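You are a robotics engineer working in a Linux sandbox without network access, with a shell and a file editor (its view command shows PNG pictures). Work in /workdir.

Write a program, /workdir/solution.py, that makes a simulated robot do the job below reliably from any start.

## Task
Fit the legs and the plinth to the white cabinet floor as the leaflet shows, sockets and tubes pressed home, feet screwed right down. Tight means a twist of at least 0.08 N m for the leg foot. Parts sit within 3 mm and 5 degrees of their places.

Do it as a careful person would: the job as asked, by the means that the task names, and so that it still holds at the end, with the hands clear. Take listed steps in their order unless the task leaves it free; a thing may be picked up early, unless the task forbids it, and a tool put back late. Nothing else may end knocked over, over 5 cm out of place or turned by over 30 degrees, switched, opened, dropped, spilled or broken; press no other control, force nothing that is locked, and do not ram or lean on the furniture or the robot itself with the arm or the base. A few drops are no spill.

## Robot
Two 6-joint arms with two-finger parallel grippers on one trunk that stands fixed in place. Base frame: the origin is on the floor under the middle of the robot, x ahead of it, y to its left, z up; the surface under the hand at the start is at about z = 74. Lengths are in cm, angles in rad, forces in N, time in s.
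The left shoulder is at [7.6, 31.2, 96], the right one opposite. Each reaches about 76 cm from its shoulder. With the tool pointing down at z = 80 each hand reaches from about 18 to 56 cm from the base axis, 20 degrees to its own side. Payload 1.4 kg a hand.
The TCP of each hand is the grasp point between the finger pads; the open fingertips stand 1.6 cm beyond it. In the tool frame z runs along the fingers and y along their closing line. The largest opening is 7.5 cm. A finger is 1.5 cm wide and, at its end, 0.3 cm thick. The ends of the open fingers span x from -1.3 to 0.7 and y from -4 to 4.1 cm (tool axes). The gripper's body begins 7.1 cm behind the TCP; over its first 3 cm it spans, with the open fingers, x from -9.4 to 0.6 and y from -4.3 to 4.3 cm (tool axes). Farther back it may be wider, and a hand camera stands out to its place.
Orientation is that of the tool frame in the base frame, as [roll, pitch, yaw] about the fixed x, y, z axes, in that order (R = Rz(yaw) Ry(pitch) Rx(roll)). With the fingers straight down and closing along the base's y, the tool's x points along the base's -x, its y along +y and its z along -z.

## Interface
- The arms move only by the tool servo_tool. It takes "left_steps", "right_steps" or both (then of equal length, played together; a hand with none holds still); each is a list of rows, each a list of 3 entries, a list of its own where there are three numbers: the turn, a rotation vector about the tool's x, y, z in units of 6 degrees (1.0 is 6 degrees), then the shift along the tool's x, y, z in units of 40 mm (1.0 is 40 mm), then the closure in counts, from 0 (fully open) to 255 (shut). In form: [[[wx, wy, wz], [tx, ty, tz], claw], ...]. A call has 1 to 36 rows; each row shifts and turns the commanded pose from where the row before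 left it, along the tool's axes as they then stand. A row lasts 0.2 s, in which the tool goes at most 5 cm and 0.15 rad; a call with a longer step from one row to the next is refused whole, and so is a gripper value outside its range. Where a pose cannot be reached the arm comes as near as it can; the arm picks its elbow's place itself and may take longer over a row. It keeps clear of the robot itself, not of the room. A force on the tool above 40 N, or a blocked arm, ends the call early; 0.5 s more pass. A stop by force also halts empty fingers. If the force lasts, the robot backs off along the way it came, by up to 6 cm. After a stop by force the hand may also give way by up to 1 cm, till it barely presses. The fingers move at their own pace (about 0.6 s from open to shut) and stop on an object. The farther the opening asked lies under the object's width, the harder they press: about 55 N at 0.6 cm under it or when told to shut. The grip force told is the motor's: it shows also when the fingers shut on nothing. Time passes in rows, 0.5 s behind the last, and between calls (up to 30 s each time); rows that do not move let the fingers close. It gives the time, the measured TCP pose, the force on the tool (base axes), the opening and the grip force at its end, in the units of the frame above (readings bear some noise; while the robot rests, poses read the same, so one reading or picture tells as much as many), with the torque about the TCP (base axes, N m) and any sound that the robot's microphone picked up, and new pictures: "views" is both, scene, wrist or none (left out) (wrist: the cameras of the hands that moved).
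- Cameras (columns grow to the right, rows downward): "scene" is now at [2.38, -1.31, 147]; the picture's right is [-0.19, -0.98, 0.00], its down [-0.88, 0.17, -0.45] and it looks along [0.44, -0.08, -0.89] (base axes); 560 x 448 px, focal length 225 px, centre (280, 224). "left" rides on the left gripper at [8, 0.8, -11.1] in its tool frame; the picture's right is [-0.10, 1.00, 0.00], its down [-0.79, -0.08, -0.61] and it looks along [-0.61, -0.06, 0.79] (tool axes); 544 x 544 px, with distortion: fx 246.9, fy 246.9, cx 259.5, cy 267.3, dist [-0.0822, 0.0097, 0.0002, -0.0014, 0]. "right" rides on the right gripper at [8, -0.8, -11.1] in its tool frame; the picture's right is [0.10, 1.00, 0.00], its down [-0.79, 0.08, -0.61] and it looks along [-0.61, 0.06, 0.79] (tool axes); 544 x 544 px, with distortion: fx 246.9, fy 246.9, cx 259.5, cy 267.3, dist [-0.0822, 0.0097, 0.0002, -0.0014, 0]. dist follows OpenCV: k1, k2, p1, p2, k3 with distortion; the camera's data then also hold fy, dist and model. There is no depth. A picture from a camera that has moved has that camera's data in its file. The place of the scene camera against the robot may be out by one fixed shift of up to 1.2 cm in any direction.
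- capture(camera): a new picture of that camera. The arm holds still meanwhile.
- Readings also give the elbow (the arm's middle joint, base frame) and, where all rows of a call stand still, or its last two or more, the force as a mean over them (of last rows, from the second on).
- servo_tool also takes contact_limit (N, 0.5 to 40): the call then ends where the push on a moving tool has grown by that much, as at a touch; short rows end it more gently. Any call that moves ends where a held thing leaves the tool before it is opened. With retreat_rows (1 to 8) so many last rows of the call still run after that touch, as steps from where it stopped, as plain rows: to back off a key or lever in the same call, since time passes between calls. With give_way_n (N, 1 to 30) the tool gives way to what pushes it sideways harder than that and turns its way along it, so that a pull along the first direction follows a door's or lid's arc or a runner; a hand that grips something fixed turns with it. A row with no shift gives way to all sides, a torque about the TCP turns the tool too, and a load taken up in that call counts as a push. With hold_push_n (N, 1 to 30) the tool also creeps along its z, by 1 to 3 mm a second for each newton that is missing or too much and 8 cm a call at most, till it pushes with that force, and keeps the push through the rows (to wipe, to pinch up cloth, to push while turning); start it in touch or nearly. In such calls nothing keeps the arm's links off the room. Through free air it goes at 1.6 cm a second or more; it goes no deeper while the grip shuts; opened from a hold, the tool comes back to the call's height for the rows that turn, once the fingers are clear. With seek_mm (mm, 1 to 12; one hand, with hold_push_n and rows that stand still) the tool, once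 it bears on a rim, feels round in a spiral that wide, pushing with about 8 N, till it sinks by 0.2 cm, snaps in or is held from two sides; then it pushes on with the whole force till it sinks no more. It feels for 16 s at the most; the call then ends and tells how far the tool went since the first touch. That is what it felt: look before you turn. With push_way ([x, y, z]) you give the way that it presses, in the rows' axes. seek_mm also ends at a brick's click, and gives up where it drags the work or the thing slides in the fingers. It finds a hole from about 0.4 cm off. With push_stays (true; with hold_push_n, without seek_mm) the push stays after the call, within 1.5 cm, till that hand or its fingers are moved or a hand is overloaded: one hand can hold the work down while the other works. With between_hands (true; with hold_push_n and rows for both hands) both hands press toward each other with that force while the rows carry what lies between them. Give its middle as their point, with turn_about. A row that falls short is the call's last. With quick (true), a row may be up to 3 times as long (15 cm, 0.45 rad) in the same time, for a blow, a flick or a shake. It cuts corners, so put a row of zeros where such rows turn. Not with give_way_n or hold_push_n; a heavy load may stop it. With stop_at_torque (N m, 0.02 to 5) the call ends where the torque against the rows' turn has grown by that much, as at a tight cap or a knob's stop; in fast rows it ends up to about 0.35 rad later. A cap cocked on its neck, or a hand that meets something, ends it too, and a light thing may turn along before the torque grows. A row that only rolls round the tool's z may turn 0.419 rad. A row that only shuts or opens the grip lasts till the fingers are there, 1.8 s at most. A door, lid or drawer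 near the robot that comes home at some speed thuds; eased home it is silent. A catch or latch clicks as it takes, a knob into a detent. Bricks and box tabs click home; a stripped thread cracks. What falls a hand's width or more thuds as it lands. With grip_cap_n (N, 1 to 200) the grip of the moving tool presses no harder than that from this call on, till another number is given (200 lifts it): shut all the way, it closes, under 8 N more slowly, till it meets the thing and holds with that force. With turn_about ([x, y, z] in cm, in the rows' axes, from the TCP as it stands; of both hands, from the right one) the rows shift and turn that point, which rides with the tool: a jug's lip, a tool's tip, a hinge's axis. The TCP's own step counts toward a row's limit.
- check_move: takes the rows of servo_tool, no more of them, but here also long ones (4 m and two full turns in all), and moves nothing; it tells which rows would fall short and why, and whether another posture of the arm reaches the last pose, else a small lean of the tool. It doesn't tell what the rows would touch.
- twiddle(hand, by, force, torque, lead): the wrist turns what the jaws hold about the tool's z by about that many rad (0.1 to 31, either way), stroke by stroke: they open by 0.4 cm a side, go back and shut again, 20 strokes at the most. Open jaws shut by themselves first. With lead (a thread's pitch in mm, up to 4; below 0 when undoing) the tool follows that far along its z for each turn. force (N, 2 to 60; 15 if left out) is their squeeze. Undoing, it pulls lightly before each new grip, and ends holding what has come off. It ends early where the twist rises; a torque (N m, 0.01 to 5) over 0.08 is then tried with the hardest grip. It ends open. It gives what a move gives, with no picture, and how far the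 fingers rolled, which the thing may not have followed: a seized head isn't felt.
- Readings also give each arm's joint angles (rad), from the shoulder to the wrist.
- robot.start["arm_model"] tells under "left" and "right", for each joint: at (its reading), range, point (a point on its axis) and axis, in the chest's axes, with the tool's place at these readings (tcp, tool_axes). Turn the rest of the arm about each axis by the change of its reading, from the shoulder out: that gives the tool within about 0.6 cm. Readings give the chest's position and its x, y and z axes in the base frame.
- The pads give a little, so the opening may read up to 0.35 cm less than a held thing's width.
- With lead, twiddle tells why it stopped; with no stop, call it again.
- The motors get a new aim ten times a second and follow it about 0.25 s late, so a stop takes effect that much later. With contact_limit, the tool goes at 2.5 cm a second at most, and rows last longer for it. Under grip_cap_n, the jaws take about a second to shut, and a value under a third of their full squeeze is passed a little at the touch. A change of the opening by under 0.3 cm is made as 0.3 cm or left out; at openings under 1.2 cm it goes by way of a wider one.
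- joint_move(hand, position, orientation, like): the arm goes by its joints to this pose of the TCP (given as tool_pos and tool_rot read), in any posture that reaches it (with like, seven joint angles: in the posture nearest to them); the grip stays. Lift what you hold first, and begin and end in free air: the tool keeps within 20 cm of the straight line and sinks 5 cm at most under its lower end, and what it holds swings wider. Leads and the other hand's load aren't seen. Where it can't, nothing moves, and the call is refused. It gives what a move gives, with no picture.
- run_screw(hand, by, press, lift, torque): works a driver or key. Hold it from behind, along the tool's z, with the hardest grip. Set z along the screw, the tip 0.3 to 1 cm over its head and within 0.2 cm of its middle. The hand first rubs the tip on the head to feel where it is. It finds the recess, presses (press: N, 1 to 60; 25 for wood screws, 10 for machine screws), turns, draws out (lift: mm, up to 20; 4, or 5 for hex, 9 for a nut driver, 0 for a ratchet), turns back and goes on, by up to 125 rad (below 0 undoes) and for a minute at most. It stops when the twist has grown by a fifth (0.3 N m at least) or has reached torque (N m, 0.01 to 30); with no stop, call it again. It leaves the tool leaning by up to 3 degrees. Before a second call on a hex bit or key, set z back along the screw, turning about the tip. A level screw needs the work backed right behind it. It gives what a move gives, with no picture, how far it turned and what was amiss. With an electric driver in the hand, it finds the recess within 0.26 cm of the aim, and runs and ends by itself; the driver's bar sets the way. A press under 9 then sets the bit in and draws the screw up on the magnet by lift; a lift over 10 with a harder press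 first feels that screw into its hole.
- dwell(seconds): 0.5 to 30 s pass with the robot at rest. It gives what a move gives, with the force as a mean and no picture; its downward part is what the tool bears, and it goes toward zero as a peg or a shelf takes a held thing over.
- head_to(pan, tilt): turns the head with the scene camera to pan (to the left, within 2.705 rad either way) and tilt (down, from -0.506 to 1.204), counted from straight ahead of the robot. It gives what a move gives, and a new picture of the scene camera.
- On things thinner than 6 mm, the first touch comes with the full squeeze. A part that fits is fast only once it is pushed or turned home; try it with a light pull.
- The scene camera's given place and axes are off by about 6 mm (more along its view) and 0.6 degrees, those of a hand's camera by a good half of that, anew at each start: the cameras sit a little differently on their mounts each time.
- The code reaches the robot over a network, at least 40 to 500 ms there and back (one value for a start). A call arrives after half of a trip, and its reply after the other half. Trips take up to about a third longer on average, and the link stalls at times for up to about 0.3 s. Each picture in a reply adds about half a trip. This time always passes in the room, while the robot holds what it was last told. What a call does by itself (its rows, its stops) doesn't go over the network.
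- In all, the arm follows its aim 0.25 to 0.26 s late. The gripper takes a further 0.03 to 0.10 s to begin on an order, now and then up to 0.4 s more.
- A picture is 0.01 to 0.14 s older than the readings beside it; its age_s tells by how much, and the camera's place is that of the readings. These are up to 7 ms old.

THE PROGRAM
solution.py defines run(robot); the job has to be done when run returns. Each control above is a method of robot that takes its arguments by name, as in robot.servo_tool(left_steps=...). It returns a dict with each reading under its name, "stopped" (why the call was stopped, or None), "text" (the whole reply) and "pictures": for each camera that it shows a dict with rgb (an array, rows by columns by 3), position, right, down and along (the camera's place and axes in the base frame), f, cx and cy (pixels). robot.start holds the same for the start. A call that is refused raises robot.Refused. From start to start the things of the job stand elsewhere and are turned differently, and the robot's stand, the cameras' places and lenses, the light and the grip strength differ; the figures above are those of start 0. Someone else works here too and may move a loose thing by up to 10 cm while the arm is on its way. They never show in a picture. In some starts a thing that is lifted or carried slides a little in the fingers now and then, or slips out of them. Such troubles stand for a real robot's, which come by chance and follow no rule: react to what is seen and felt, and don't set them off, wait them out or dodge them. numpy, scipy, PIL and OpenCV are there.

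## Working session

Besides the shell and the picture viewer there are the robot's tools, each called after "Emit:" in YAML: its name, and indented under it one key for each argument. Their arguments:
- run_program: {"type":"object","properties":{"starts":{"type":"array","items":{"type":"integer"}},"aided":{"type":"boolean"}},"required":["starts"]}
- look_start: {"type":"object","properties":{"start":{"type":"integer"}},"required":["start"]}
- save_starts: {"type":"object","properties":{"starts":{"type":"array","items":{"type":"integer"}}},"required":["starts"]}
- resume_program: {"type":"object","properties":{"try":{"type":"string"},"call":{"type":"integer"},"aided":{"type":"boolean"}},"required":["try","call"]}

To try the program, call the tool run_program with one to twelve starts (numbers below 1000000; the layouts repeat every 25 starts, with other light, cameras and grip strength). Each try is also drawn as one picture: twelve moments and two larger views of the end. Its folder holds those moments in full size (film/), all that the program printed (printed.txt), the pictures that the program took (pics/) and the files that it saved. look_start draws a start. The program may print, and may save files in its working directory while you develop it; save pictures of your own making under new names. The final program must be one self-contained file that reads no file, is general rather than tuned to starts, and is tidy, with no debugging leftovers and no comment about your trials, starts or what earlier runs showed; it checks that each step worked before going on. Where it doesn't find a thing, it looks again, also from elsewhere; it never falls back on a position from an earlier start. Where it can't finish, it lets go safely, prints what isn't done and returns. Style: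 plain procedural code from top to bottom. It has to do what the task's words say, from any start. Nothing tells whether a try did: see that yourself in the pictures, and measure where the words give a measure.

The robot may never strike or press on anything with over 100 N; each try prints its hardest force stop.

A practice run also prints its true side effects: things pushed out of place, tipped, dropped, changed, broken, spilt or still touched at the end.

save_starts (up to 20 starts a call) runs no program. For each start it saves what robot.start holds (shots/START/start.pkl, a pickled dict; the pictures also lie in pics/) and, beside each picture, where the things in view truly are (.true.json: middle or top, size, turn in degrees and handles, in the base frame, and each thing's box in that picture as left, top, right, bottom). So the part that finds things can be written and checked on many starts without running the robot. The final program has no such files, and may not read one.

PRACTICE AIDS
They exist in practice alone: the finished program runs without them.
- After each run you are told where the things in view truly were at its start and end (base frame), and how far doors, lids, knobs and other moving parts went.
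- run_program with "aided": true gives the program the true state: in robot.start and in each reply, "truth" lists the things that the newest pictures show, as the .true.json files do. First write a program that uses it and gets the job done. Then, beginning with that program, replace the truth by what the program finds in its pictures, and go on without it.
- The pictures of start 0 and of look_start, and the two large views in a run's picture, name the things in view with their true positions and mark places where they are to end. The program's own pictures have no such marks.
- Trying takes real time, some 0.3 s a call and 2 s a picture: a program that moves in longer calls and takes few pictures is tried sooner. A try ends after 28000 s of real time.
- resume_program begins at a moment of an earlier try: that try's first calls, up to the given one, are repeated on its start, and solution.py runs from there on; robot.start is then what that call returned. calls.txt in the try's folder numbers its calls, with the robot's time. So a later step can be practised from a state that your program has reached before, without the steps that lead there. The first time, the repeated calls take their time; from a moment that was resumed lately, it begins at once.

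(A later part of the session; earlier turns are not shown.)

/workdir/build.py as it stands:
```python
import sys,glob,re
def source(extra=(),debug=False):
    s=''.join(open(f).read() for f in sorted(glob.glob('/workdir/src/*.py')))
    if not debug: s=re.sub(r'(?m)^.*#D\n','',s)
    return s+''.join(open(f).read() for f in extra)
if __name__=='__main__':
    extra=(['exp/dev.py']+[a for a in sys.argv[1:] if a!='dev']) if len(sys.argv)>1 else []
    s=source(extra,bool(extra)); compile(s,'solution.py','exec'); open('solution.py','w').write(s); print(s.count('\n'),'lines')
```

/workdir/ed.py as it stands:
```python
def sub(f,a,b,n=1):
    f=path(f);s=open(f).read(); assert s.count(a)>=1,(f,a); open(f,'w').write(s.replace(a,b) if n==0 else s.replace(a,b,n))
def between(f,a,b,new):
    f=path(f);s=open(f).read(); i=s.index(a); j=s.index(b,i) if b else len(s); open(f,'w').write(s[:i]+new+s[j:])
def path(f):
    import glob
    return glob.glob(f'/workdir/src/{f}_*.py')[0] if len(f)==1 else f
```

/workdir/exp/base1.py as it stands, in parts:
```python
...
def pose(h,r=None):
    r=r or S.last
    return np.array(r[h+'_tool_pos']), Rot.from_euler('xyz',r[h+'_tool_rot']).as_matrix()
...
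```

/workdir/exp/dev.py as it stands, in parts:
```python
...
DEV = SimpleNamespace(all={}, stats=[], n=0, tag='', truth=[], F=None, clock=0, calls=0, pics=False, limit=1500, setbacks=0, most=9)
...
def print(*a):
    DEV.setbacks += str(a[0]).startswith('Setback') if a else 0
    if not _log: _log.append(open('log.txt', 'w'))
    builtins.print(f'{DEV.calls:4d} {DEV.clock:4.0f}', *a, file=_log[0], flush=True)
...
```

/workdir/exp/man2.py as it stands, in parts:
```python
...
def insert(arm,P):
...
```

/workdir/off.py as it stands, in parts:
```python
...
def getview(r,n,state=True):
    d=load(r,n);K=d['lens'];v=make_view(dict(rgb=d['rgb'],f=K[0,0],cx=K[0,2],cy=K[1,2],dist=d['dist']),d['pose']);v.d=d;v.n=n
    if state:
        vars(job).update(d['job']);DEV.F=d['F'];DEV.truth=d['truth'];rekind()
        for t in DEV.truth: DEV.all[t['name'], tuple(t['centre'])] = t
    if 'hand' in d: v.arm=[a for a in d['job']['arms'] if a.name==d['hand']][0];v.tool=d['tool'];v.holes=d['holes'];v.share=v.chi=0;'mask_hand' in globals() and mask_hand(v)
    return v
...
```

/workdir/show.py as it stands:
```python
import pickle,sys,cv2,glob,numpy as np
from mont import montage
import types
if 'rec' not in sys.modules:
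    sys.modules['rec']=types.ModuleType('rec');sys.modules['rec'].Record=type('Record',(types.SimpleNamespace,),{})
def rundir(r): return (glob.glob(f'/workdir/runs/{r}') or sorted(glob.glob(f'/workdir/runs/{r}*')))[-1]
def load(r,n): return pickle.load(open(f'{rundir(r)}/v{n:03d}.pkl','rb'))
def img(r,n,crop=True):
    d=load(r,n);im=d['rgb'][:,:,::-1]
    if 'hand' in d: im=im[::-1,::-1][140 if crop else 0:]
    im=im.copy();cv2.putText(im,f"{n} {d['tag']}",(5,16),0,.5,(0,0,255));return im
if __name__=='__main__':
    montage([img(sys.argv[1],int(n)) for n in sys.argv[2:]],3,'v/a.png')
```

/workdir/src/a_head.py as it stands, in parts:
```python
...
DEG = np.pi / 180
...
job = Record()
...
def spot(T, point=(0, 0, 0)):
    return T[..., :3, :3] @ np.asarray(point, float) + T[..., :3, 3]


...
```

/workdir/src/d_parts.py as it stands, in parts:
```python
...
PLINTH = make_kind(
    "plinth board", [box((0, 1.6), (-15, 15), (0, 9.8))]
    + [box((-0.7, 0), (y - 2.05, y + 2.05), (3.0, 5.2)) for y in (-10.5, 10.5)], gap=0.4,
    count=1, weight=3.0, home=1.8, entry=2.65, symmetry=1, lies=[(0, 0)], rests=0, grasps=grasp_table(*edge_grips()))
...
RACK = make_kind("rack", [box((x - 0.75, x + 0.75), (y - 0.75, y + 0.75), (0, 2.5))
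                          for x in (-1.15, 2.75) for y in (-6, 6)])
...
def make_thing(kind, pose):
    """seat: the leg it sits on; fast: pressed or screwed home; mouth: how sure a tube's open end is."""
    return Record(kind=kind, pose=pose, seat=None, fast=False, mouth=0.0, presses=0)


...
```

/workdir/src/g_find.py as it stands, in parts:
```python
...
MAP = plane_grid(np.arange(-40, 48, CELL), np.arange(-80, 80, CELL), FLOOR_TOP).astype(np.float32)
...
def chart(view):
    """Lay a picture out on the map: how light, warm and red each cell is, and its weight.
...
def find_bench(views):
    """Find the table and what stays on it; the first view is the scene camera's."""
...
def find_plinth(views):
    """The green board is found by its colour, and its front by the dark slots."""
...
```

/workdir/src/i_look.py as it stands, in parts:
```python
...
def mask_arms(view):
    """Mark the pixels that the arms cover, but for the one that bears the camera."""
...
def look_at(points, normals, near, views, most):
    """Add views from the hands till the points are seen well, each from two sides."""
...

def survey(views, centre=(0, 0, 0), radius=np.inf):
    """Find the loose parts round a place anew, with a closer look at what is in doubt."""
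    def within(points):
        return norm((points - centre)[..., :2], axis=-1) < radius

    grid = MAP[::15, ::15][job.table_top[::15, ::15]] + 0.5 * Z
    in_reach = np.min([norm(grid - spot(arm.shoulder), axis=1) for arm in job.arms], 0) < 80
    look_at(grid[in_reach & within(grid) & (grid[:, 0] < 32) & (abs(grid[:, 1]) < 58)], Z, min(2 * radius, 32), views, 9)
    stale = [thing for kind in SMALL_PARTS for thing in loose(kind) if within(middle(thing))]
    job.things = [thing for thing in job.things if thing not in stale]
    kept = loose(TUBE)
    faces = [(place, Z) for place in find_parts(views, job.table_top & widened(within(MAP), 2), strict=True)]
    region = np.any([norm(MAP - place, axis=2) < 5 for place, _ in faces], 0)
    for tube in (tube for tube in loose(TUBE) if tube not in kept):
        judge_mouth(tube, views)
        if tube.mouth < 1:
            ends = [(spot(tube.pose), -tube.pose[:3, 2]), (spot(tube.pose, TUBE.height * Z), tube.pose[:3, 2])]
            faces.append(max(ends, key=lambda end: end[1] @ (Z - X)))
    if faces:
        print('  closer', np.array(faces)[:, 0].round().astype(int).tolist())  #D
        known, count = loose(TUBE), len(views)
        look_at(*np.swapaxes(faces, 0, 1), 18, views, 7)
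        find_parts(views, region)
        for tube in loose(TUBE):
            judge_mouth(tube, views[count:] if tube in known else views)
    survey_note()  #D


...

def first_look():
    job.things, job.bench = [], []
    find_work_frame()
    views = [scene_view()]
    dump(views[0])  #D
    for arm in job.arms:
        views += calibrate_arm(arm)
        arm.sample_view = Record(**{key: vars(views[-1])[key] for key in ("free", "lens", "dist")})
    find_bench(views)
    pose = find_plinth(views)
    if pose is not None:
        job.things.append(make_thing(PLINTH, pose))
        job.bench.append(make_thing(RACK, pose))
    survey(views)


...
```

```bash
cd /workdir && cat src/f_fit.py && cat det.py && cat exp/dev.py && ls runs | tail -40
```

```text
# ---------------------------------------------------------------- fitting shapes to pictures

def in_sight(view, points, ignore=()):
    """Which points lie in the picture, with neither the hand nor a known thing before them."""
    clear = sample(view.free, project(view, points)[None])[0] > 0.99
    eye = spot(view.pose)
    for thing in job.things + job.bench + [arm.load for arm in job.arms if arm.load]:
        if thing not in ignore and clear.any():
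            into = inv(thing.pose)
            if norm(np.cross(unit(points - eye), middle(thing) - eye), axis=1).min() < thing.kind.size:
                clear &= ~blocked(thing.kind.shape, apply(into, points + 0.15 * unit(eye - points)), spot(into, eye))
    return clear


def darker(view, points, others):
    """How much darker (as a logarithm) points look than others; zero where they are hidden."""
    clear = in_sight(view, points) & in_sight(view, others)
    if clear.sum() < 3:
        return 0.0
    light = np.median(colours_at(view, project(view, np.array([points[clear], others[clear]]))).mean(2), 1)
    return np.log((light[1] + 1) / (light[0] + 1))


def contrast(change, level):
    """How surely a change of colour per pixel is an edge, from 0 to 1."""
    power = np.mean(change ** 2, -1)
    return power / (power + (0.8 + 0.012 * level.mean(-1)) ** 2)


def edge_peaks(view, pixels, normals, reach):
    """Offsets and strengths of the picture's edges along each normal."""
    offsets = np.arange(-reach - 1, reach + 2)
    colours = colours_at(view, pixels[:, None] + offsets[:, None] * normals[:, None])
    along = normals[:, None, ::-1] * [1.2, -1.2]
    for sign in (-1, 1):
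        colours += colours_at(view, pixels[:, None] + offsets[:, None] * normals[:, None] + sign * along)
    change = np.gradient(colours / 3, axis=1)
    size = norm(change, axis=2)
    before, here, after = size[:, :-2], size[:, 1:-1], size[:, 2:]
    fine = np.clip((after - before) / (2 * np.maximum(2 * here - before - after, 1e-6)), -0.5, 0.5)
    strength = contrast(change, colours / 3)[:, 1:-1] * (here >= before) * (here > after)
    return offsets[1:-1] + fine, strength


def spread(shifts, degrees):
    """The steps by which a pose may be off, along and about the work frame's axes."""
    sizes = np.r_[shifts, np.array(degrees) * DEG]
    return np.diag(sizes)[sizes > 0]


def seen_edges(view, kind, pose, ignore=()):
    """Points, directions and weights (7) of a part's edges in a view; its contour counts most."""
    eye = spot(inv(pose), spot(view.pose))
    edges = outline(kind, eye)
    edges = edges[in_sight(view, apply(pose, edges[:, :3]), ignore)]
    points, ways = edges[:, :3], edges[:, 3:]
    across = np.cross(ways, unit(eye - points))
    inner = np.all([blocked(kind.shape, 3 * (points + side * unit(across)) - 2 * eye, eye) for side in (-0.03, 0.03)], 0)
    return np.c_[apply(pose, points), ways @ pose[:3, :3].T, kind.gap * norm(across, axis=1) * np.where(inner, 0.3, 1)]


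def align(view, edges, pivot, spread, sharpness=0.7):
    """Move edges onto those of a picture. The rows of spread are the steps by which they may be off.

    Gives the amount of each step, the share of the edges that were found, and the amounts' information.
    """
    amounts, points, weights = np.zeros(len(spread)), edges[:, :3] - pivot, edges[:, 6]
    if weights.sum() < 2:
        return amounts, 0.0, np.eye(len(spread))
    for stage in range(3):
        pixels, rates = jacobian(lambda a: project(view, apply(nudged(shift(pivot), a @ spread), points)), amounts)
        along = project(view, apply(nudged(shift(pivot), amounts @ spread), points + 0.01 * edges[:, 3:6])) - pixels
        normals = unit(along)[:, ::-1] * [1, -1]
        slope = np.einsum("na,nak->nk", normals, rates)
        reach = int(np.clip(2.5 * norm(slope, axis=1).max(), 4, 40)) if stage == 0 else 5
        offsets, strength = edge_peaks(view, pixels, normals, reach)
        blur = max(1.3, sharpness, reach / 10)
        steps = np.zeros((1, len(spread)))
        if stage == 0:
            field = cv2.GaussianBlur(strength, (0, 1), blur) * blur * 2.5
            trials = np.random.default_rng(0).normal(size=(1500, len(spread))) * np.linspace(0, 1.3, 1500)[:, None] ** 0.4
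            columns = np.clip(np.rint(trials @ slope.T).astype(int) + reach, 0, 2 * reach)
            merit = np.minimum(field, 1)[np.arange(len(edges)), columns] @ weights - 0.1 * np.sum(trials ** 2, 1)
            steps = np.r_[steps, trials[np.argsort(-merit)[:6]]]
        for width in np.geomspace(blur, sharpness, 6):
            miss = offsets - (steps @ slope.T)[..., None]
            pull = strength * np.exp(-0.5 * (miss / width) ** 2)
            share = pull / (pull.sum(2, keepdims=True) + 0.15) * weights[:, None] * 2 / sharpness ** 2
            known = np.einsum("sn,na,nb->sab", share.sum(2), slope, slope) + np.eye(len(spread))
            wanted = np.sum(share * offsets, 2) @ slope - amounts
            steps = np.linalg.solve(known, wanted[..., None])[..., 0]
        found = pull.max(2) @ weights
        best = np.argmax(found - 0.1 * np.sum((amounts + steps) ** 2, 1))
        amounts = amounts + steps[best]
    return amounts, found[best] / weights.sum(), known[best]


def fit(view, kind, pose, spread, ignore=()):
    """Fit a part to a picture; gives its pose and the share of its edges that were found."""
    sharpness = np.hypot(0.7, kind.rough * view.lens[0, 0] / norm(spot(pose) - spot(view.pose)))
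    amounts, share, _ = align(view, seen_edges(view, kind, pose, ignore), spot(pose), spread, sharpness)
    return nudged(pose, amounts @ spread), share


from off import *
for r in sys.argv[1:]:
    N=[15,*range(1,15)] if r[:3]=='015' else range(min(26,len(glob.glob(rundir(r)+'/v*.pkl'))));DEV.all={};V=[]
    for n in N:
        v=getview(r,n);V.append(mask_arms(v))
    job.whites={};job.things=[];job.bench=[];job.base=job.arms[0].shoulder@inv(job.arms[0].root)
    for v in V: chart(v)
    t0=time.time();find_bench(V);P=find_plinth(V);job.things.append(make_thing(PLINTH,P));job.bench.append(make_thing(RACK,P))
    d=find_parts(V,job.table_top)
    for t in loose(TUBE): judge_mouth(t,V)
    print(r,len(d),'doubt %.0fs'%(time.time()-t0),end=' ');survey_note()
for g in (0,1):
    print('good' if g else 'bad',' '.join('%s:%.0f/%.0f/%.0f/%.0f'%(s[1].split()[1][0],*s[2:]) for s in sorted([s for s in DEV.stats if s[0]==g],key=lambda s:s[3]*(2*g-1))[:10]))

# ======== dev harness
import pickle, time, os, sys, types
sys.modules['rec'] = types.ModuleType('rec'); sys.modules['rec'].Record = Record; Record.__module__ = 'rec'
np.set_printoptions(precision=2, suppress=True, linewidth=200)
DEV = SimpleNamespace(all={}, stats=[], n=0, tag='', truth=[], F=None, clock=0, calls=0, pics=False, limit=1500, setbacks=0, most=9)
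class Spy:
    def __init__(s, r):
        s.r = r; s.start = r.start; s.Refused = r.Refused; s.note(r.start)
    def note(s, out):
        if 'clock' in out: DEV.clock = out['clock']
        if out.get('truth') is not None:
            DEV.truth = out['truth']
            for t in DEV.truth: DEV.all[t['name'], tuple(t['centre'])] = t
            for t in DEV.truth:
                if DEV.F is None and t['name'] == 'plinth board': DEV.F = np.array([t['centre'][0] + .5, t['centre'][1] + 41.6, 74])
    def __getattr__(s, k):
        f = getattr(s.r, k)
        def g(**kw):
            DEV.calls += 1
            if DEV.calls > DEV.limit or DEV.setbacks > DEV.most: raise RuntimeError('dev limit')
            out = f(**kw); s.note(out)
            for key in out:
                if 'sound' in key or 'heard' in key: out[key] in ('snap',None) or print(f'      {key}: {out[key]}')
            return out
        return g
def truth(name):
    return [(np.array(t['centre']) - DEV.F, t['yaw'], t['tilt']) for t in DEV.truth if name in t['name']]
def near_truth(name, p):
    L = truth(name)
    return min(L, key=lambda t: norm(t[0] - p)) if L else None
class Light(pickle.Pickler):
    def reducer_override(s, o):
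        if isinstance(o, Record) and hasattr(o, 'edges') and o.name != 'table': return Record, (), dict(name=o.name)
        return NotImplemented
def dump(view):
    d = dict(rgb=view.rgb.astype(np.uint8), pose=view.pose, lens=view.lens, dist=view.dist, tag=DEV.tag, truth=DEV.truth, F=DEV.F, call=DEV.calls)
    if view.arm: d.update(hand=view.arm.name, tool=view.tool, opening=view.arm.opening, holes=view.holes)
    d['job'] = {k: v for k, v in vars(job).items() if k != 'robot'}
    keep = [a.reply for a in job.arms]
    for a in job.arms: a.reply = {k: v for k, v in a.reply.items() if k != 'pictures'}
    for a in job.arms:
        if hasattr(a, 'sample_view'): a.sample_view.free = a.sample_view.free.astype(np.uint8)
    Light(open(f'v{DEV.n:03d}.pkl', 'wb')).dump(d); view.n = DEV.n; DEV.n += 1
    for a, r in zip(job.arms, keep): a.reply = r
_hand_view = hand_view
def hand_view(arm):
    v = _hand_view(arm); dump(v); return v
import builtins
_log = []
def print(*a):
    DEV.setbacks += str(a[0]).startswith('Setback') if a else 0
    if not _log: _log.append(open('log.txt', 'w'))
    builtins.print(f'{DEV.calls:4d} {DEV.clock:4.0f}', *a, file=_log[0], flush=True)
def restore(robot, run, n):
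    import glob
    d = pickle.load(open(sorted(glob.glob(f'/workdir/runs/{run}*'))[-1] + f'/v{n:03d}.pkl', 'rb'))
    DEV.F = d['F']; DEV.calls = d['call']; DEV.n = n + 1
    vars(job).update(d['job']); job.robot = Spy(robot)
    return rekind()
def rekind():
    kinds = {k.name: k for k in globals().values() if isinstance(k, SimpleNamespace) and hasattr(k, 'edges') and hasattr(k, 'name')}
    for t in job.things + job.bench + [a.load for a in job.arms if a.load]: t.kind = kinds.get(t.kind.name, t.kind)
    return job.arms
KINDS = {k.name: k for k in (SOCKET, TUBE, CLIP, FOOT, PLINTH)}
def true_thing(t, F):
    k = KINDS[t['name']]; c = np.array(t['centre']) - F; yaw = t['yaw']; tilt = t['tilt']
    if k is TUBE and tilt > 45: yaw += 180
    if k is CLIP: yaw += 90
    if k is PLINTH: yaw += 90
    return make_thing(k, shift(c) @ turn(Z, yaw * DEG) @ turn(Y, (tilt if tilt > 8 else 0) * DEG) @ shift(-k.middle))
def true_bench(F):
    return [make_thing(k, np.eye(4)) for k in (make_kind('table',[box((-22,48),(-65,65),(-3,0))],gap=4), FLOOR, STOPS)] + [make_thing(TRUNK, shift(-F)),make_thing(BLOCK,shift([-8,-28.5,0])),make_thing(RACK,shift([-.5,-41.15,0])@turn(Z,-90*DEG))]
def true_goals(kind, leg):
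    if kind is PLINTH: return shift([8.6, 0, kind.home])[None]
    return shift(LEGS[leg] + kind.home * Z) @ turn(Z, np.arange(kind.symmetry) * 2 * np.pi / kind.symmetry)
def mmdeg(d): return '[%s | %s]' % (' '.join('%.1f' % x for x in d[:3] * 10), ' '.join('%.1f' % x for x in d[3:] / DEG))
def versus(kind, P):
    c = spot(P, kind.middle); t = near_truth(kind.name, c) if DEV.F is not None else None
    return '' if t is None else '<%s y%.0f t%.0f/%.0f>' % (' '.join('%.1f' % x for x in (c - t[0]) * 10), t[1], t[2], lean(P) / DEG)
def guess_note(found, peak, best, others, strict):
    c = spot(best.pose, best.kind.middle)
    if not DEV.all: return
    t = min(DEV.all.values(), key=lambda t: norm(t['centre'] - DEV.F - c)); d = c - t['centre'] + DEV.F
    good = t['name'] == best.kind.name and norm(d) < 1 and (abs(lean(best.pose) / DEG - t['tilt']) < 20 or best.kind is TUBE)
    DEV.stats.append((good, best.kind.name, best.merit, best.edges, best.area, others[0].merit))
    if good != found and (found or not strict): print('   guess BAD', found, c.round(), t['name'], t['tilt'], d.round(1), 'pk%.2f' % peak, ' | '.join('%s%.0f %.0f/%.0f e%.0f' % (g.kind.name.split()[1], lean(g.pose) / DEG, g.merit, g.area, g.edges) for g in [best] + others[:2]))
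def true_mouth(P):
    c = spot(P, TUBE.middle); L = [t for t in DEV.all.values() if t['name'] == 'leg tube']
    if not L: return 0
    t = min(L, key=lambda t: norm(t['centre'] - DEV.F - c))
    return np.sign(true_thing(t, DEV.F).pose[:3, 2] @ P[:3, 2])
def mouth_note(view, pose):
    u, f, d = view.uneven; del view.uneven
    open('mouth.txt', 'a').write('%d %.3f %.2f %.0f %d %.0f %.0f\n' % (true_mouth(pose) * np.sign(f), u, abs(f), d, getattr(view, 'n', -1), *spot(pose, TUBE.middle)[:2]))
def survey_note():
    print('SURVEY v%d' % (DEV.n - 1), [len(loose(k)) for k in SMALL_PARTS + [PLINTH]], 'mouth', np.array([t.mouth * (true_mouth(t.pose) or 1) for t in loose(TUBE)]), [(b.kind.name[:3], *spot(b.pose)[:2].round().tolist()) for b in job.bench[4:]], job.bench[0].kind.low[:2])
_tr = []
def trace(arm, rows):
    if not _tr: _tr.append(open('trace.pk', 'wb'))
    r = arm.reply
    pickle.dump(dict(call=DEV.calls, t=DEV.clock, hand=arm.name, commands=np.array([q for _, _, q in rows]), claw=arm.claw, motor=arm.motor, q=arm.q, effort=arm.effort, lag=arm.lag, tool=tool_pose(arm), opening=arm.opening, text=r['text'], force=r[arm.name + '_force'], moment=r[arm.name + '_moment'], grip=r[arm.name + '_grip_force'], truth=r.get('truth'), by=[f.name for f in __import__('traceback').extract_stack()[-7:-2]]), _tr[0]); _tr[0].flush()
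def plinth_note(plinth, pose):
    print('    bear', spot(pose), mmdeg(step_to(pose, plinth.pose)), [a.opening for a in job.arms], [a.reply[a.name + '_force'][1] for a in job.arms])
def route_note(arm, goal, detour, best, opening):
    if len(detour) > 2:
        th = job.things + job.bench; s = ''
        if best[1] is not None:
            g = arm_gaps(arm, best[1], opening, th, bool(arm.load)); p = spot(tool_pose(arm, best[1]))
            w = np.minimum(*(g[:, [e]] + 0.2 * norm(p - p[e], axis=1) for e in (0, -1))); d = g - np.minimum(w - .2, 2); i, j = np.unravel_index(d.argmin(), d.shape)
            s = '%s gap %.1f at %d/%d' % (th[i].kind.name, g[i, j], j, len(p))
        print('  DETOUR', arm.name, '%.1f' % best[0], s, spot(tool_pose(arm)).round(), spot(tool_pose(arm, goal)).round(), arm.q.round(1), goal.round(1))
def stop_note(reply, count):
    print('    STOP', count, ' '.join(l for l in reply['text'].split('\n') if 'stopped' in l or 'reach' in l).replace('; the commanded pose is now the measured one', '').replace('approached as far as the arm can', '')[:130])
_run = run
def run(robot):
    try: _run(robot)
    except Exception: print(__import__('traceback').format_exc()[-1500:])
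027_start16
027_start19
027_start7
028_start0
028_start1
028_start12
028_start16
028_start18
028_start20
028_start3
028_start9
029_start10
029_start13
029_start19
029_start2
029_start22
029_start24
029_start4
029_start7
030_start19
030_start24
030_start32
030_start44
030_start7
031_start19
031_start24
031_start32
031_start44
031_start69
031_start7
032_start11
032_start14
032_start15
032_start17
032_start19
032_start21
032_start23
032_start5
032_start6
032_start8
```

```bash
cd /workdir && cat > fp.py <<'EOF'
from off import *
for r in sys.argv[1:]:
    N=range(min(18,len(glob.glob(rundir(r)+'/v*.pkl'))));DEV.all={};V=[]
    for n in N:
        v=getview(r,n);V.append(mask_arms(v))
    job.whites={};job.things=[];job.bench=[];job.base=job.arms[0].shoulder@inv(job.arms[0].root)
    for v in V: chart(v)
    find_bench(V[:9])
    s=r
    def d(P): 
        c=spot(P,PLINTH.middle); return ' (%4.1f %4.1f %4.0f)'%(c[0]+.5,c[1]+41.6,np.arctan2(P[1,0],P[0,0])/DEG)
    for W in (V[:9],V):
        P=find_plinth(W); s+=d(P)
    s+=' |'
    for b in job.bench[4:]:
        s+=' %s %.1f %.1f %.0f'%(b.kind.name[:3],*spot(b.pose)[:2],np.arctan2(b.pose[1,0],b.pose[0,0])/DEG)
    find_bench(V)
    s+=' |'
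    for b in job.bench[4:]:
        s+=' %s %.1f %.1f %.0f'%(b.kind.name[:3],*spot(b.pose)[:2],np.arctan2(b.pose[1,0],b.pose[0,0])/DEG)
    builtins.print(s,flush=True)
EOF
(python3 fp.py 028_start0 028_start1 028_start12 028_start16 028_start18 028_start20 028_start3 028_start9 029_start10 029_start13 029_start19 029_start2 > /tmp/a.txt 2>&1 & python3 fp.py 029_start22 029_start24 029_start4 029_start7 032_start11 032_start15 032_start17 032_start21 032_start23 032_start5 032_start6 032_start8 > /tmp/b.txt 2>&1; wait); cat /tmp/a.txt /tmp/b.txt
```

```text
028_start0 ( 0.9 -0.5  -91) (-0.1 -0.1  -90) | blo -8.0 -28.4 0 lea 24.5 -4.7 2 | blo -8.0 -28.4 1 lea 24.5 -4.6 1
028_start1 ( 0.7  0.1  -93) ( 0.1  0.1  -90) | blo -8.0 -28.0 0 lea 27.5 2.5 -4 | blo -8.0 -28.2 1 lea 27.3 2.5 -4
028_start12 ( 1.1  0.1  -91) ( 0.3  0.1  -90) | blo -8.0 -28.8 -2 lea 21.5 -4.9 4 | blo -8.0 -28.4 0 lea 21.5 -4.9 4
028_start16 ( 0.9 -0.9  -91) ( 0.7 -0.1  -90) | blo -7.8 -28.4 0 lea 24.5 8.5 3 | blo -8.0 -28.4 -1 lea 24.5 8.1 3
028_start18 ( 0.7 -0.9  -91) ( 0.3 -0.3  -90) | blo -8.0 -28.4 0 lea 24.0 7.2 -7 | blo -8.0 -28.4 0 lea 24.2 7.0 -6
028_start20 ( 0.9 -0.3  -91) ( 0.5 -0.1  -90) | blo -8.0 -28.6 1 lea 28.3 2.7 4 | blo -8.0 -28.2 2 lea 28.1 2.7 4
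028_start3 ( 0.5 -1.1  -91) ( 0.1 -0.1  -91) | blo -8.0 -28.4 -2 lea 25.9 -3.7 -2 | blo -8.0 -28.4 0 lea 25.9 -3.7 -2
028_start9 ( 0.9 -1.3  -89) (-0.1 -0.1  -90) | blo -8.0 -28.8 -2 lea 22.2 9.0 7 | lea 22.2 8.9 8
029_start10 ( 0.5 -0.9  -91) ( 0.1 -0.1  -90) | blo -8.0 -28.4 0 lea 26.6 13.0 -7 | blo -8.0 -28.4 0 lea 26.2 12.8 -7
029_start13 ( 0.3 -0.3  -92) (-0.1  0.1  -90) | blo -8.2 -28.2 -1 lea 20.6 1.2 7 | blo -8.2 -28.2 0 lea 20.6 1.0 7
029_start19 ( 0.5 -1.1  -92) ( 0.3 -0.1  -90) | blo -8.2 -28.6 0 lea 26.9 4.3 -2 | blo -8.0 -28.6 0 lea 26.7 4.3 -2
029_start2 ( 0.5 -0.3  -91) ( 0.3 -0.1  -90) | blo -8.0 -28.4 0 lea 27.7 1.8 -5 | blo -8.0 -28.4 0 lea 27.7 2.0 -5
029_start22 ( 0.9 -0.3  -90) ( 0.1  0.1  -90) | blo -7.8 -28.0 0 lea 26.9 5.3 3 | blo -7.8 -28.2 0 lea 26.9 5.3 3
029_start24 ( 0.9 -0.5  -92) ( 0.1 -0.1  -90) | blo -8.0 -28.4 0 lea 22.7 -4.9 13 | blo -8.0 -28.6 0 lea 22.7 -4.6 12
029_start4 ( 0.1 -1.1  -91) (-0.1 -0.1  -90) | blo -8.2 -28.2 -2 lea 28.6 -4.8 6 | blo -8.0 -28.4 -1 lea 28.3 -4.6 5
029_start7 ( 1.1 -0.9  -92) ( 0.7 -0.1  -90) | blo -7.8 -28.6 3 lea 20.3 -10.0 5 | blo -8.0 -28.2 1 lea 20.3 -10.0 5
032_start11 ( 0.7 -0.1  -91) ( 0.1  0.1  -90) | blo -8.0 -28.4 0 lea 19.3 -3.4 1 | blo -8.0 -28.2 1 lea 19.3 -3.7 2
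032_start15 ( 0.5 -0.3  -91) ( 0.1 -0.1  -90) | blo -8.2 -28.4 -1 lea 24.7 10.2 -5 | blo -8.0 -28.4 1 lea 24.7 10.1 -4
032_start17 ( 0.3 -0.9  -92) ( 0.1 -0.1  -91) | blo -8.0 -28.4 0 lea 26.0 2.5 -19 | blo -8.0 -28.4 0 lea 26.2 2.7 -19
032_start21 ( 0.3 -1.1  -92) (-0.3 -0.1  -90) | blo -8.4 -28.6 -2 lea 24.4 -1.0 -10 | blo -8.2 -28.4 -1 lea 24.4 -0.6 -10
032_start23 ( 1.1 -2.1  -91) ( 0.3  0.1  -90) | blo -7.8 -28.8 0 lea 29.3 3.1 13 | blo -8.0 -28.4 0 lea 29.3 2.9 13
032_start5 ( 0.7  0.3  -91) ( 0.1  0.1  -90) | blo -8.0 -28.2 -1 lea 26.1 -5.7 -3 | blo -8.0 -28.0 1 lea 26.1 -5.7 -3
032_start6 ( 0.3 -1.1  -90) ( 0.1 -0.1  -90) | blo -8.2 -28.4 0 lea 22.3 -12.0 11 | blo -8.0 -28.2 1 lea 22.1 -11.8 11
032_start8 ( 0.5 -1.3  -92) ( 0.1 -0.1  -90) | blo -8.2 -28.6 -1 lea 26.9 -10.8 5 | blo -8.0 -28.2 0 lea 26.9 -10.7 4
```

```bash
cd /workdir && cat > /tmp/p.py <<'EOF'
import sys; sys.path.insert(0,'/workdir')
from ed import *
sub('i','''def survey(views, centre=(0, 0, 0), radius=np.inf):
    """Find the loose parts round a place anew, with a closer look at what is in doubt."""
    def within(points):
        return norm((points - centre)[..., :2], axis=-1) < radius

    grid = MAP[::15, ::15][job.table_top[::15, ::15]] + 0.5 * Z
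    in_reach = np.min([norm(grid - spot(arm.shoulder), axis=1) for arm in job.arms], 0) < 80
    look_at(grid[in_reach & within(grid) & (grid[:, 0] < 32) & (abs(grid[:, 1]) < 58)], Z, min(2 * radius, 32), views, 9)
''','''def table_in_reach():
    grid = MAP[::15, ::15][job.table_top[::15, ::15]] + 0.5 * Z
    in_reach = np.min([norm(grid - spot(arm.shoulder), axis=1) for arm in job.arms], 0) < 80
    return grid[in_reach & (grid[:, 0] < 32) & (abs(grid[:, 1]) < 58)]


def survey(views, centre=(0, 0, 0), radius=np.inf):
    """Find the loose parts round a place anew, with a closer look at what is in doubt."""
    def within(points):
        return norm((points - centre)[..., :2], axis=-1) < radius

    grid = table_in_reach()
    look_at(grid[within(grid)], Z, min(2 * radius, 32), views, 9)
''')
sub('i','''    pose = find_plinth(views)
    if pose is not None:
        job.things.append(make_thing(PLINTH, pose))
        job.bench.append(make_thing(RACK, pose))
    survey(views)
''','''    note_plinth(views)
    look_at(table_in_reach(), Z, 32, views, 9)
    note_plinth(views)
    survey(views)
''')
sub('i','''def first_look():''','''def note_plinth(views):
    """Note where the plinth stands in its rack, if these views show it."""
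    pose = find_plinth(views)
    if pose is not None:
        job.things = [make_thing(PLINTH, pose)]
        job.bench = [item for item in job.bench if item.kind is not RACK] + [make_thing(RACK, pose)]


def first_look():''')
EOF
python3 /tmp/p.py && python3 build.py && cat src/h_plan.py
```

```text
2470 lines
# ---------------------------------------------------------------- keeping clear

FINGER_BALLS = np.array([[x, r, z, r] for z, r, back, count in [
    (1.45, 0.15, -0.7, 3), (0.7, 0.22, -1.35, 3), (-0.2, 0.3, -2.1, 4), (-1.3, 0.45, -2.9, 4),
    (-2.6, 0.7, -3.8, 4), (-4.2, 1.0, -5.4, 4), (-5.8, 1.3, -8.2, 5)] for x in np.linspace(back, 0.6 - r, count)])
BODY_BALLS = np.array([[x, y, -7.6, 2.0] for x in np.linspace(-8, -0.8, 4) for y in np.linspace(-3.3, 3.3, 4)]
                      + [[-4.4, 0, z, 3.7] for z in (-11, -14, -17)]
                      + [[8.5, 0.8, -11.8, 2.6], [8.5, -0.8, -11.8, 2.6], [5, 0, -13, 2], [2, 0, -13, 2]])
ARM_BALLS = [(3, [7.4, 0, 4]), (3, [7.4, 0, 7]), (3, [0, 0, 0]), (3, [2, 0, 5]), (2, [17, 0, 6]), (2, [9, 0, 6])]


def gaps_to(things, points, radii):
    """The least distance of each set of balls from each thing, counted up to 4 cm."""
    gaps = np.full((len(things), len(points)), 4.0)
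    radii = np.broadcast_to(radii, points.shape[:-1])
    columns = np.moveaxis(points, -1, 0)
    low, high = (np.ascontiguousarray(columns + side * (radii + 4), np.float32) for side in (-1, 1))
    for gap, thing in zip(gaps, things):
        half = abs(thing.pose[:3, :3]) @ (thing.kind.high - thing.kind.middle)
        least, most = np.float32([middle(thing) - half, middle(thing) + half])[..., None, None]
        near = np.nonzero(np.all((low < most) & (high > least), 0))
        if len(near[0]):
            np.minimum.at(gap, near[0], distance(thing.kind.shape, apply(inv(thing.pose), points[near])) - radii[near])
    return gaps


def berths(things):
    return np.array([[thing.kind.berth] for thing in things])


def all_but(thing):
    return [other for other in job.things if other is not thing] + job.bench


def arm_balls(arm, q, opening, loaded):
    """Middles and radii of balls that stand for the arm in each of these postures."""
    frames = shoulder_pose(arm) @ joint_frames(q)
    balls = np.vstack([FINGER_BALLS, FINGER_BALLS * [1, -1, 1, 1], BODY_BALLS])
    if loaded:
        points = arm.load.kind.edges[::5, :3]
        balls = np.vstack([balls, np.c_[apply(arm.grip, points), np.full(len(points), 0.1)]])
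    sliding = np.outer(np.sign(balls[:, 1]) * (np.arange(len(balls)) < 2 * len(FINGER_BALLS)), Y)
    hand = apply(frames[:, 6], balls[:, :3] + np.multiply.outer(opening / 2, sliding))
    links = [spot(frames[:, joint], point)[:, None] for joint, point in ARM_BALLS]
    return np.concatenate([hand] + links, 1), np.r_[balls[:, 3], np.full(len(links), 3.7)]


def arm_gaps(arm, q, opening, things, loaded=False):
    return gaps_to(things, *arm_balls(arm, q, opening, loaded))


def raised(arm, q, height, back):
    """The posture with the tool lifted to a height and drawn back toward the shoulder, or the nearest such."""
    T = tool_pose(arm, q)
    inward = unit((spot(arm.shoulder) - spot(T)) * [1, 1, 0])
    changes = sorted(product(range(-6, 12, 2), range(0, 50, 7)), key=lambda change: abs(change[0]) + change[1] / 6)
    steps = [np.r_[inward * (back + more) + Z * max(height - T[2, 3], 0), np.cross(Z, inward) * slant * DEG]
             for more, slant in changes]
    postures = np.vstack([posture(arm, nudged(T, np.array(steps))), q])
    return postures[postures[:, 2] >= min(q[2], STRETCHED)][0] if height else q


def detours(arm, goal):
    """Runs of postures to pass on the way to a goal: the plain ones first, then random ones."""
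    for height, back in [(0, 0), (10, 0), (14, 0), (18, 0), (22, 0), (14, 6), (22, 8), (28, 4)]:
        yield [raised(arm, q, height, back) for q in (arm.q, goal)]
    for _ in range(80):
        first, last = (raised(arm, q, *job.dice.uniform([6, -8], [28, 12])) for q in (arm.q, goal))
        between = first + (last - first) * job.dice.uniform(size=6)
        yield [first, raised(arm, between, *job.dice.uniform([14, -15], [32, 10])), last]


def route(arm, goal):
    """Postures, row by row, that take the arm and its load to the goal clear of everything."""
    best = (-0.9, None)
    opening = max(arm.opening, 7.5 * (1 - arm.claw / 255))
    for count, detour in enumerate(detours(arm, goal)):
        stops = [arm.q] + detour + [goal]
        path = np.vstack([arm.q] + [swing_path(a, b) for a, b in zip(stops, stops[1:]) if abs(a - b).max() > 1e-3])
        gaps = arm_gaps(arm, path, opening, job.things + job.bench, bool(arm.load))
        places = spot(tool_pose(arm, path))
        wanted = np.minimum(*(gaps[:, [end]] + 0.2 * norm(places - places[end], axis=1) for end in (0, -1)))
        spare = np.min(gaps - np.minimum(wanted - 0.2, berths(job.things + job.bench) + 0.7))
        best = max(best, (spare, path), key=lambda entry: entry[0])
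        if best[0] >= (0 if count < 7 else -0.5):
            break
    route_note(arm, goal, detour, best, opening)  #D
    if best[1] is None:
        raise Setback("there is no clear way for the arm")
    return np.vstack([best[1][1:], goal])


def ready_fingers(arm, opening):
    """Set the opening for the way to come, first rising till the fingers can take it untouched."""
    rises = np.arange(10)
    ends = np.array([upward_path(arm, rise)[-1] for rise in rises])
    gaps = np.min([arm_gaps(arm, ends, width, job.things + job.bench) for width in np.linspace(arm.opening, opening, 6)], (0, 1))
    rise = rises[np.argmax(gaps >= min(gaps.max(), 0.8))]
    if rise and abs(opening - arm.opening) > 0.3:
        print(f'    clear by {rise}', gaps[:rise + 1])  #D
        follow(arm, upward_path(arm, rise), rest=0)
    arm.claw = closure(opening)


def rest_posture(arm):
    return np.array([1.15 * arm.side, 0.2, -0.2, 1.3, 0, 0])


def parked(arm):
    return abs(arm.q - rest_posture(arm)).max() < 0.15


def park(arm):
    if not parked(arm):
        follow(arm, route(arm, rest_posture(arm)), rest=0)


def travel(arm, goal, rest=2, picture=False):
    """Take the tool to a pose, with the other arm out of the way. An arm that reaches far takes longer to settle."""
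    q = posture(arm, goal, 0.01)
    if np.isnan(q).any():
        raise Setback("a pose is out of reach")
    for other in job.arms:
        if other is not arm:
            park(other)
    take_up_command(arm)
    follow(arm, route(arm, q), rest=rest * (4 if q[2] < STRETCHED + 0.15 else 1), picture=picture)


# ---------------------------------------------------------------- choosing grasps

HOVER = 4.0
MOVE_COST = 4.0
TOUCH_COST = 60.0


def joint_strain(arm, T):
    """How near tool poses bring the joints to their ends; infinite where out of reach.

    Postures in which the present step has already gone wrong count as strained, too.
    """
    q = posture(arm, T) - arm.errors[:6]
    cost = 0.7 * np.sum(np.maximum(1 - np.minimum(q - LOWEST, HIGHEST - q) / 0.3, 0) ** 2, -1)
    cost += np.maximum(1 + (STRETCHED - q[..., 2]) / 0.25, 0) ** 2
    cost += sum(1.5 * np.exp(-np.sum((q - failed) ** 2, -1) / 0.2) for failed in arm.shunned)
    return np.nan_to_num(cost, nan=np.inf)


def strain(arm, T, rise):
    """How awkward tool poses are that are come to from above."""
    return ((lean(T @ DOWN) / (45 * DEG)) ** 2 + (T[..., 2, 1] / 0.2) ** 2
            + joint_strain(arm, T) + joint_strain(arm, shift(rise * Z) @ T))


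def crowding(arm, T, opening, things):
    """How near the open hand comes to things at and above these poses; infinite where it runs into one."""
    gaps = np.minimum(*(arm_gaps(arm, posture(arm, shift(lift * Z) @ T, -0.1), opening, things) for lift in (0, HOVER)))
    least = gaps.min(0)
    cost = 1.4 * np.sum(berths(things) * np.maximum(berths(things) - gaps, 0) ** 2, 0)
    return np.where(least > -0.4, cost + TOUCH_COST * (least < 0.08) * (1.1 - least), np.inf)


def with_crowding(costs, arm, T, opening, things):
    """The costs of tool poses, with their crowding added."""
    costs, open_to = costs.copy(), np.isfinite(costs)
    if open_to.any():
        costs[open_to] += crowding(arm, T[open_to], np.broadcast_to(opening, costs.shape)[open_to], things)
    return costs


def reach_costs(kind, places, rise):
    """The strain of every grasp at every place, by place, arm and grasp."""
    costs = np.full((len(places), 2, len(kind.grasps.poses)), np.inf, np.float32)
    upward = np.einsum("pa,gab->pgb", places[:, 2, :3], kind.grasps.poses[:, :3, :3], optimize=True)
    p, g = np.nonzero((upward[..., 2] < -0.45) & (abs(upward[..., 1]) < 0.3))
    for a, arm in enumerate(job.arms):
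        costs[p, a, g] = strain(arm, places[p] @ kind.grasps.poses[g], rise)
    return costs


def way_stations(thing):
    """Poses in which a part may be put down on the way, to be taken anew."""
    others = [other for other in job.things if other is not thing]
    spots = np.array([[x, 0, FLOOR_TOP] for x in (-8, -1.5, 5)])
    spots = list(spots[gaps_to(others, spots[:, None] + Z, 4.0).min(0, initial=4) > 1.5])
    grid = plane_grid(np.arange(-14, 20, 2), np.arange(-56, 57, 2), 0).reshape(-1, 3)
    room = gaps_to(others + job.bench[1:], grid[:, None] + Z, 4.5).min(0)
    for arm in job.arms:
        merit = np.where(room > 0.5, room - 0.2 * norm(grid - spot(arm.shoulder, [38, 0, -22]), axis=1), -np.inf)
        for _ in range(2):
            if merit.max() > -np.inf:
                spots.append(grid[merit.argmax()])
                merit[norm(grid - spots[-1], axis=1) < 8] = -np.inf
    rests = [pose for lie in thing.kind.lies[:thing.kind.rests] for pose in resting(thing.kind, lie, 30)]
    return np.array([shift(place) @ rest for place in spots for rest in rests]).reshape(-1, 4, 4)


def plan_carry(thing, goals):
    """The first move of the easiest way to bring a part to one of its goals.

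    A tube that lies on its side may be taken askew: the closing fingers swing it round.
    The crowding at a place is first guessed, and worked out only once the way leads there.
    """
    kind, grasps, guess = thing.kind, thing.kind.grasps, 4.0
    upright = abs(thing.pose[2, 2]) > 0.95
    skews = [0, -20, 20, -40, 40] if kind is TUBE else [0]
    twists = np.array(range(0, 360, max(360 // kind.symmetry, 30)) if upright else skews) * DEG
    starts = thing.pose @ turn(Z, twists) if upright else spun(kind, thing.pose, twists / DEG)
    askew = abs(twists) * (not upright)
    stations = way_stations(thing)
    places = np.concatenate([starts, goals, stations])
    role = np.repeat(["start", "goal", "station"], [len(starts), len(goals), len(stations)])
    costs = guess + np.concatenate([
        reach_costs(kind, starts, HOVER), np.where(grasps.fitting, 2 * reach_costs(kind, goals, kind.entry + 2), np.inf),
        reach_costs(kind, stations, HOVER)])
    costs[:len(starts)] += (askew / (8 * DEG))[:, None, None]
    checked = np.zeros(len(places), bool)
    while True:
        to_go = np.where(role == "goal", 0, np.inf)
        for _ in range(4):
            onward = costs + np.float32(np.where(role == "start", np.inf, to_go))[:, None, None]
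            total = costs + np.float32(onward.min(0) + MOVE_COST + grasps.drawbacks)
            to_go = np.where(role == "goal", 0, total.min((1, 2)))
        way, moves = [to_go[:len(starts)].argmin()], []
        if np.isinf(to_go[way[0]]):
            return Record(thing=thing, cost=np.inf)
        while role[way[-1]] != "goal":
            moves.append(np.unravel_index(total[way[-1]].argmin(), total.shape[1:]))
            way.append(onward[(slice(None),) + moves[-1]].argmin())
        if checked[way].all():
            break
        for p in (p for p in way if not checked[p]):
            checked[p] = True
            costs[p] -= guess
            stages = [(grasps.widths + 1, make_thing(kind, places[p]))] + [(7.5, thing)] * int(p < len(starts) and askew[p] > 0)
            for opening, itself in stages:
                costs[p] = [with_crowding(row, arm, places[p] @ grasps.poses, opening, all_but(thing) + [itself])
                            for arm, row in zip(job.arms, costs[p])]
    arm, grasp, width = job.arms[moves[0][0]], grasps.poses[moves[0][1]], grasps.widths[moves[0][1]]
    pick = places[way[0]] @ grasp
    openings = np.full(5, 7.5) if askew[way[0]] else width + np.linspace(2.2, 1, 5)
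    opening = openings[crowding(arm, np.array([pick] * 5), openings, all_but(thing) + [thing]).argmin()]
    return Record(thing=thing, cost=to_go[way[0]], moves=len(moves), arm=arm, pick=pick, grip=inv(grasp),
                  width=width, opening=opening, place=places[way[1]])


def hardship(thing, motion):
    """How hard a part would be to take after this motion."""
    moved, grasps = make_thing(thing.kind, motion @ thing.pose), thing.kind.grasps
    costs = [with_crowding(row, arm, moved.pose @ grasps.poses, grasps.widths + 1.5, all_but(thing) + [moved])
             for arm, row in zip(job.arms, reach_costs(thing.kind, moved.pose[None], HOVER)[0])]
    edges = apply(moved.pose, thing.kind.edges[:, :3])
    out = min(norm((edges - spot(arm.shoulder))[:, :2], axis=1).min() for arm in job.arms)
    return min(np.min(costs), 20) + 0.2 * max(out - 58, 0) ** 2


def make_drag(tips, drawbacks, motions, opening=0.0, rolls=False):
    """The fingertips start at one of the tips; fingers that are open then shut on the part."""
    return Record(tips=tips, drawbacks=drawbacks, motions=motions, opening=opening, rolls=rolls)


def tube_drags(tube, way_in):
    """A lying tube is drawn along by its near end, swung round by that end, or rolled under a finger."""
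    def tips(*ranges, beyond=0.0):
        offsets = np.array(list(product(*ranges)))
        return middle(tube) - beyond * inward + offsets @ [axis, behind, Z], offsets ** 2 @ [0.6, 0, 2]

    inward, axis = unit(way_in), tube.pose[:3, 2] * np.sign(tube.pose[:3, 2] @ way_in)
    angle = np.arcsin(np.cross(axis, inward)[2])
    behind, pivot = np.sign(angle) * np.cross(axis, Z), shift(middle(tube) - 2 * axis)
    for shares in np.linspace(0, [1, 0.6], 7).T:
        yield make_drag(*tips([2.2, 3], [0], [-0.1, 0.3], beyond=0.3), shift(np.outer(7 * shares, inward)), opening=4.3)
        yield make_drag(*tips([2.5, 3.4], [2.4, 3, 3.8], [0]), pivot @ turn(Z, angle * shares) @ inv(pivot))
    for length in (3, 2.2, 1.5, 1, 0.6) if abs(angle) > 30 * DEG else ():
        yield make_drag(*tips([0.5, 1.7, 2.8, 3.6], [0], np.arange(-0.6, 1.1, 0.4), beyond=(length + 0.4) / abs(np.sin(angle))),
                        shift(np.outer(np.linspace(0, -length, 7), behind)), rolls=True)


def hooking_drags(thing, way_in):
    """Other parts are hooked by a rim or a side. Those at the end of the arm's reach are not pushed sideways."""
    bottom, widest = apply(thing.pose, thing.kind.edges[:, :3])[:, 2].min(), 25 if norm(way_in) > 70 else 100
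    behind, aside, height = (a.ravel() for a in np.meshgrid(np.arange(-4, 6, 0.5), np.arange(-3, 3.1, 1), [0.6, 1.2, 1.8]))
    for length, swerve in product([10, 7, 4], range(-widest, widest + 1, 25)):
        way = spot(turn(Z, swerve * DEG), unit(way_in))
        tips = middle(thing) * [1, 1, 0] + np.c_[-behind, aside, height + bottom] @ [way, np.cross(Z, way), Z]
        ahead = distance(thing.kind.shape, apply(inv(thing.pose), tips[:, None] + np.outer(np.arange(0, 2.6, 0.1), way)))
        biting = (ahead[:, 0] > 0.6) & (ahead.min(1) < -0.1)
        yield make_drag(tips[biting], (aside ** 2 + 2 * height ** 2)[biting], shift(np.outer(np.linspace(0, length, 7), way)))


def plan_drag(thing):
    """The easiest stroke of the fingertips that moves a far part toward where it can be taken."""
    arm = min(job.arms, key=lambda arm: norm(middle(thing) - spot(arm.shoulder)))
    inward = (spot(arm.shoulder) - middle(thing)) * [1, 1, 0]
    edges, others = apply(thing.pose, thing.kind.edges[::3, :3]) + 0.5 * Z, all_but(thing)
    slant, roll = (a.ravel() for a in np.meshgrid(np.arange(20, 76, 5), [0, -25, 25, -45, 45, -75, 75, -100, 100]))
    best, now = Record(thing=thing, cost=np.inf), hardship(thing, np.eye(4))
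    drags = tube_drags if thing.kind is TUBE and abs(thing.pose[2, 2]) < 0.5 else hooking_drags
    for drag in drags(thing, inward) if norm(inward) > 56 else ():
        drawback = 30 + hardship(thing, drag.motions[-2]) - now
        if drawback > min(best.cost, 28) or gaps_to(others, apply(drag.motions[1:], edges), 0).min() < 0.2:
            continue
        moves = (apply(drag.motions, drag.tips) - drag.tips) * (1 + drag.rolls)
        hands = aimed(arm, drag.tips[:, None], slant, 0, roll) @ shift(-1.6 * Z)
        poses = (shift(moves)[:, :, None] @ hands).reshape(len(moves), -1, 4, 4)
        costs = drawback + np.add.outer(drag.drawbacks, (slant / 45) ** 2 + (roll / 60) ** 2).ravel()
        costs[(drag.opening > 0) & (abs(poses[0, :, :3, 1] @ thing.pose[:3, 2]) > 0.4)] = np.inf
        for k, weight in [(0, 0.5), (3, 0.05), (6, 0.05)]:
            costs += weight * (joint_strain(arm, poses[k]) + joint_strain(arm, shift(HOVER * Z) @ poses[k]))
            costs = with_crowding(costs, arm, poses[k], drag.opening, others + [thing] * (k == 0 and not drag.rolls))
        open_to = np.isfinite(costs)
        if drag.rolls and open_to.any():
            costs[open_to] += np.where(abs(arm_gaps(arm, posture(arm, poses[0, open_to]), 0, [thing])[0] + 0.55) < 0.25, 0, np.inf)
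        DEV.pics and costs.size and print('   ', drag.opening, drag.rolls, (spot(drag.motions[-1], middle(thing)) - middle(thing))[:2].round(1), '%.0f %.0f' % (drawback, costs.min()), costs.argmin() // len(slant), slant[costs.argmin() % len(slant)], roll[costs.argmin() % len(slant)])  #D
        if costs.min(initial=np.inf) < min(best.cost, 2.5 * TOUCH_COST):
            best = Record(thing=thing, cost=costs.min(), arm=arm, poses=poses[:, costs.argmin()],
                          motion=drag.motions[-2], opening=drag.opening, rolls=drag.rolls)
    return best
```

```bash
cd /workdir && cat > /tmp/p.py <<'EOF'
import sys; sys.path.insert(0,'/workdir')
from ed import *
between('i','def note_plinth(views):','def first_look():','''def note_plinth(views):
    """Note anew where the plinth stands, if these views show it."""
    known, job.things = job.things, []
    pose = find_plinth(views)
    job.things = known if pose is None else [make_thing(PLINTH, pose)]


''')
sub('i','''    note_plinth(views)
    survey(views)
''','''    note_plinth(views)
    job.bench += [make_thing(RACK, plinth.pose) for plinth in job.things]
    survey(views)
''')
EOF
python3 /tmp/p.py && python3 build.py && sed -n 138,165p src/i_look.py && cat mk.sh && time ./mk.sh 10 13 16 17 19 20 2>&1 | tail -30
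```

```text
2470 lines
        print('  closer', np.array(faces)[:, 0].round().astype(int).tolist())  #D
        known, count = loose(TUBE), len(views)
        look_at(*np.swapaxes(faces, 0, 1), 18, views, 7)
        find_parts(views, region)
        for tube in loose(TUBE):
            judge_mouth(tube, views[count:] if tube in known else views)
    survey_note()  #D


def missing(kind):
    return sum(thing.kind is kind for thing in job.things) < kind.count


def loose(kind):
    return [thing for thing in job.things if thing.kind is kind and thing.seat is None]


def note_plinth(views):
    """Note anew where the plinth stands, if these views show it."""
    known, job.things = job.things, []
    pose = find_plinth(views)
    job.things = known if pose is None else [make_thing(PLINTH, pose)]


def first_look():
    job.things, job.bench = [], []
    find_work_frame()
    views = [scene_view()]
#!/bin/bash
# mock runs on two processors, condensed
L=("$@"); [ ${#L[@]} = 0 ] && L=(`seq 0 24`); n=$(( (${#L[@]}+1)/2 ))
(python3 mock.py ${L[@]:0:$n} > v/m1.txt 2>&1 & python3 mock.py ${L[@]:$n} > v/m2.txt 2>&1; wait); cat v/m1.txt v/m2.txt > v/mock.txt
sed -E "s/ \((rig|lef)[^)]*\)//g; s/ [STCFB][rl][0-9]+\/([0-9]|[12][0-9])(>[0-9]+)?\b//g; s/'//g; s/, follow, send//" v/mock.txt | uniq -c | sed -E 's/^ +1 //' | cut -c1-250 | head -${N:-80}
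10 [39.5  1. ]  20s/1356
13 [ 39.5 -14. ]  20s/1312
16 [ 54.5 -14. ]  (leg tub [18 35. 2.] by [-8 2.] tur -71 45 ope 0.0 16) () (pli cli [ 23. -25 2.] by [-7 -2. tur 0 60 ope 0.0 8) () 20s/1267
17 [ 49.5 -14. ]  16s/1266
19 [ 54.5 -14. ]  (leg tub [26 42. 2.] by [-1 1.] tur 0 65 ope 0.0 35) () (leg tub [25 43. 2.] by [-2 2.] tur 0 65 ope 0.0 34) () (leg tub [24 43. 2.] by [-5 3.] tur -40 60 ope 0.0 29) () (pli cli [ 25. -24 2.] by [-9 -3. tur 0 60 ope 0.0 76) () Cr50
20 [49.5 -9. ]  Tl45/32>45 (pli cli [ 19. -17 2.] by [ -2. -10 tur 0 40 ope 0.0 17) () 24s/1346
real	1m2.155s
user	1m58.561s
sys	0m3.422s
```

```bash
cd /workdir && python3 build.py dev && free -m
```

```text
2630 lines
               total        used        free      shared  buff/cache   available
Mem:            3984         390        3360          13         477        3594
Swap:              0           0           0
```

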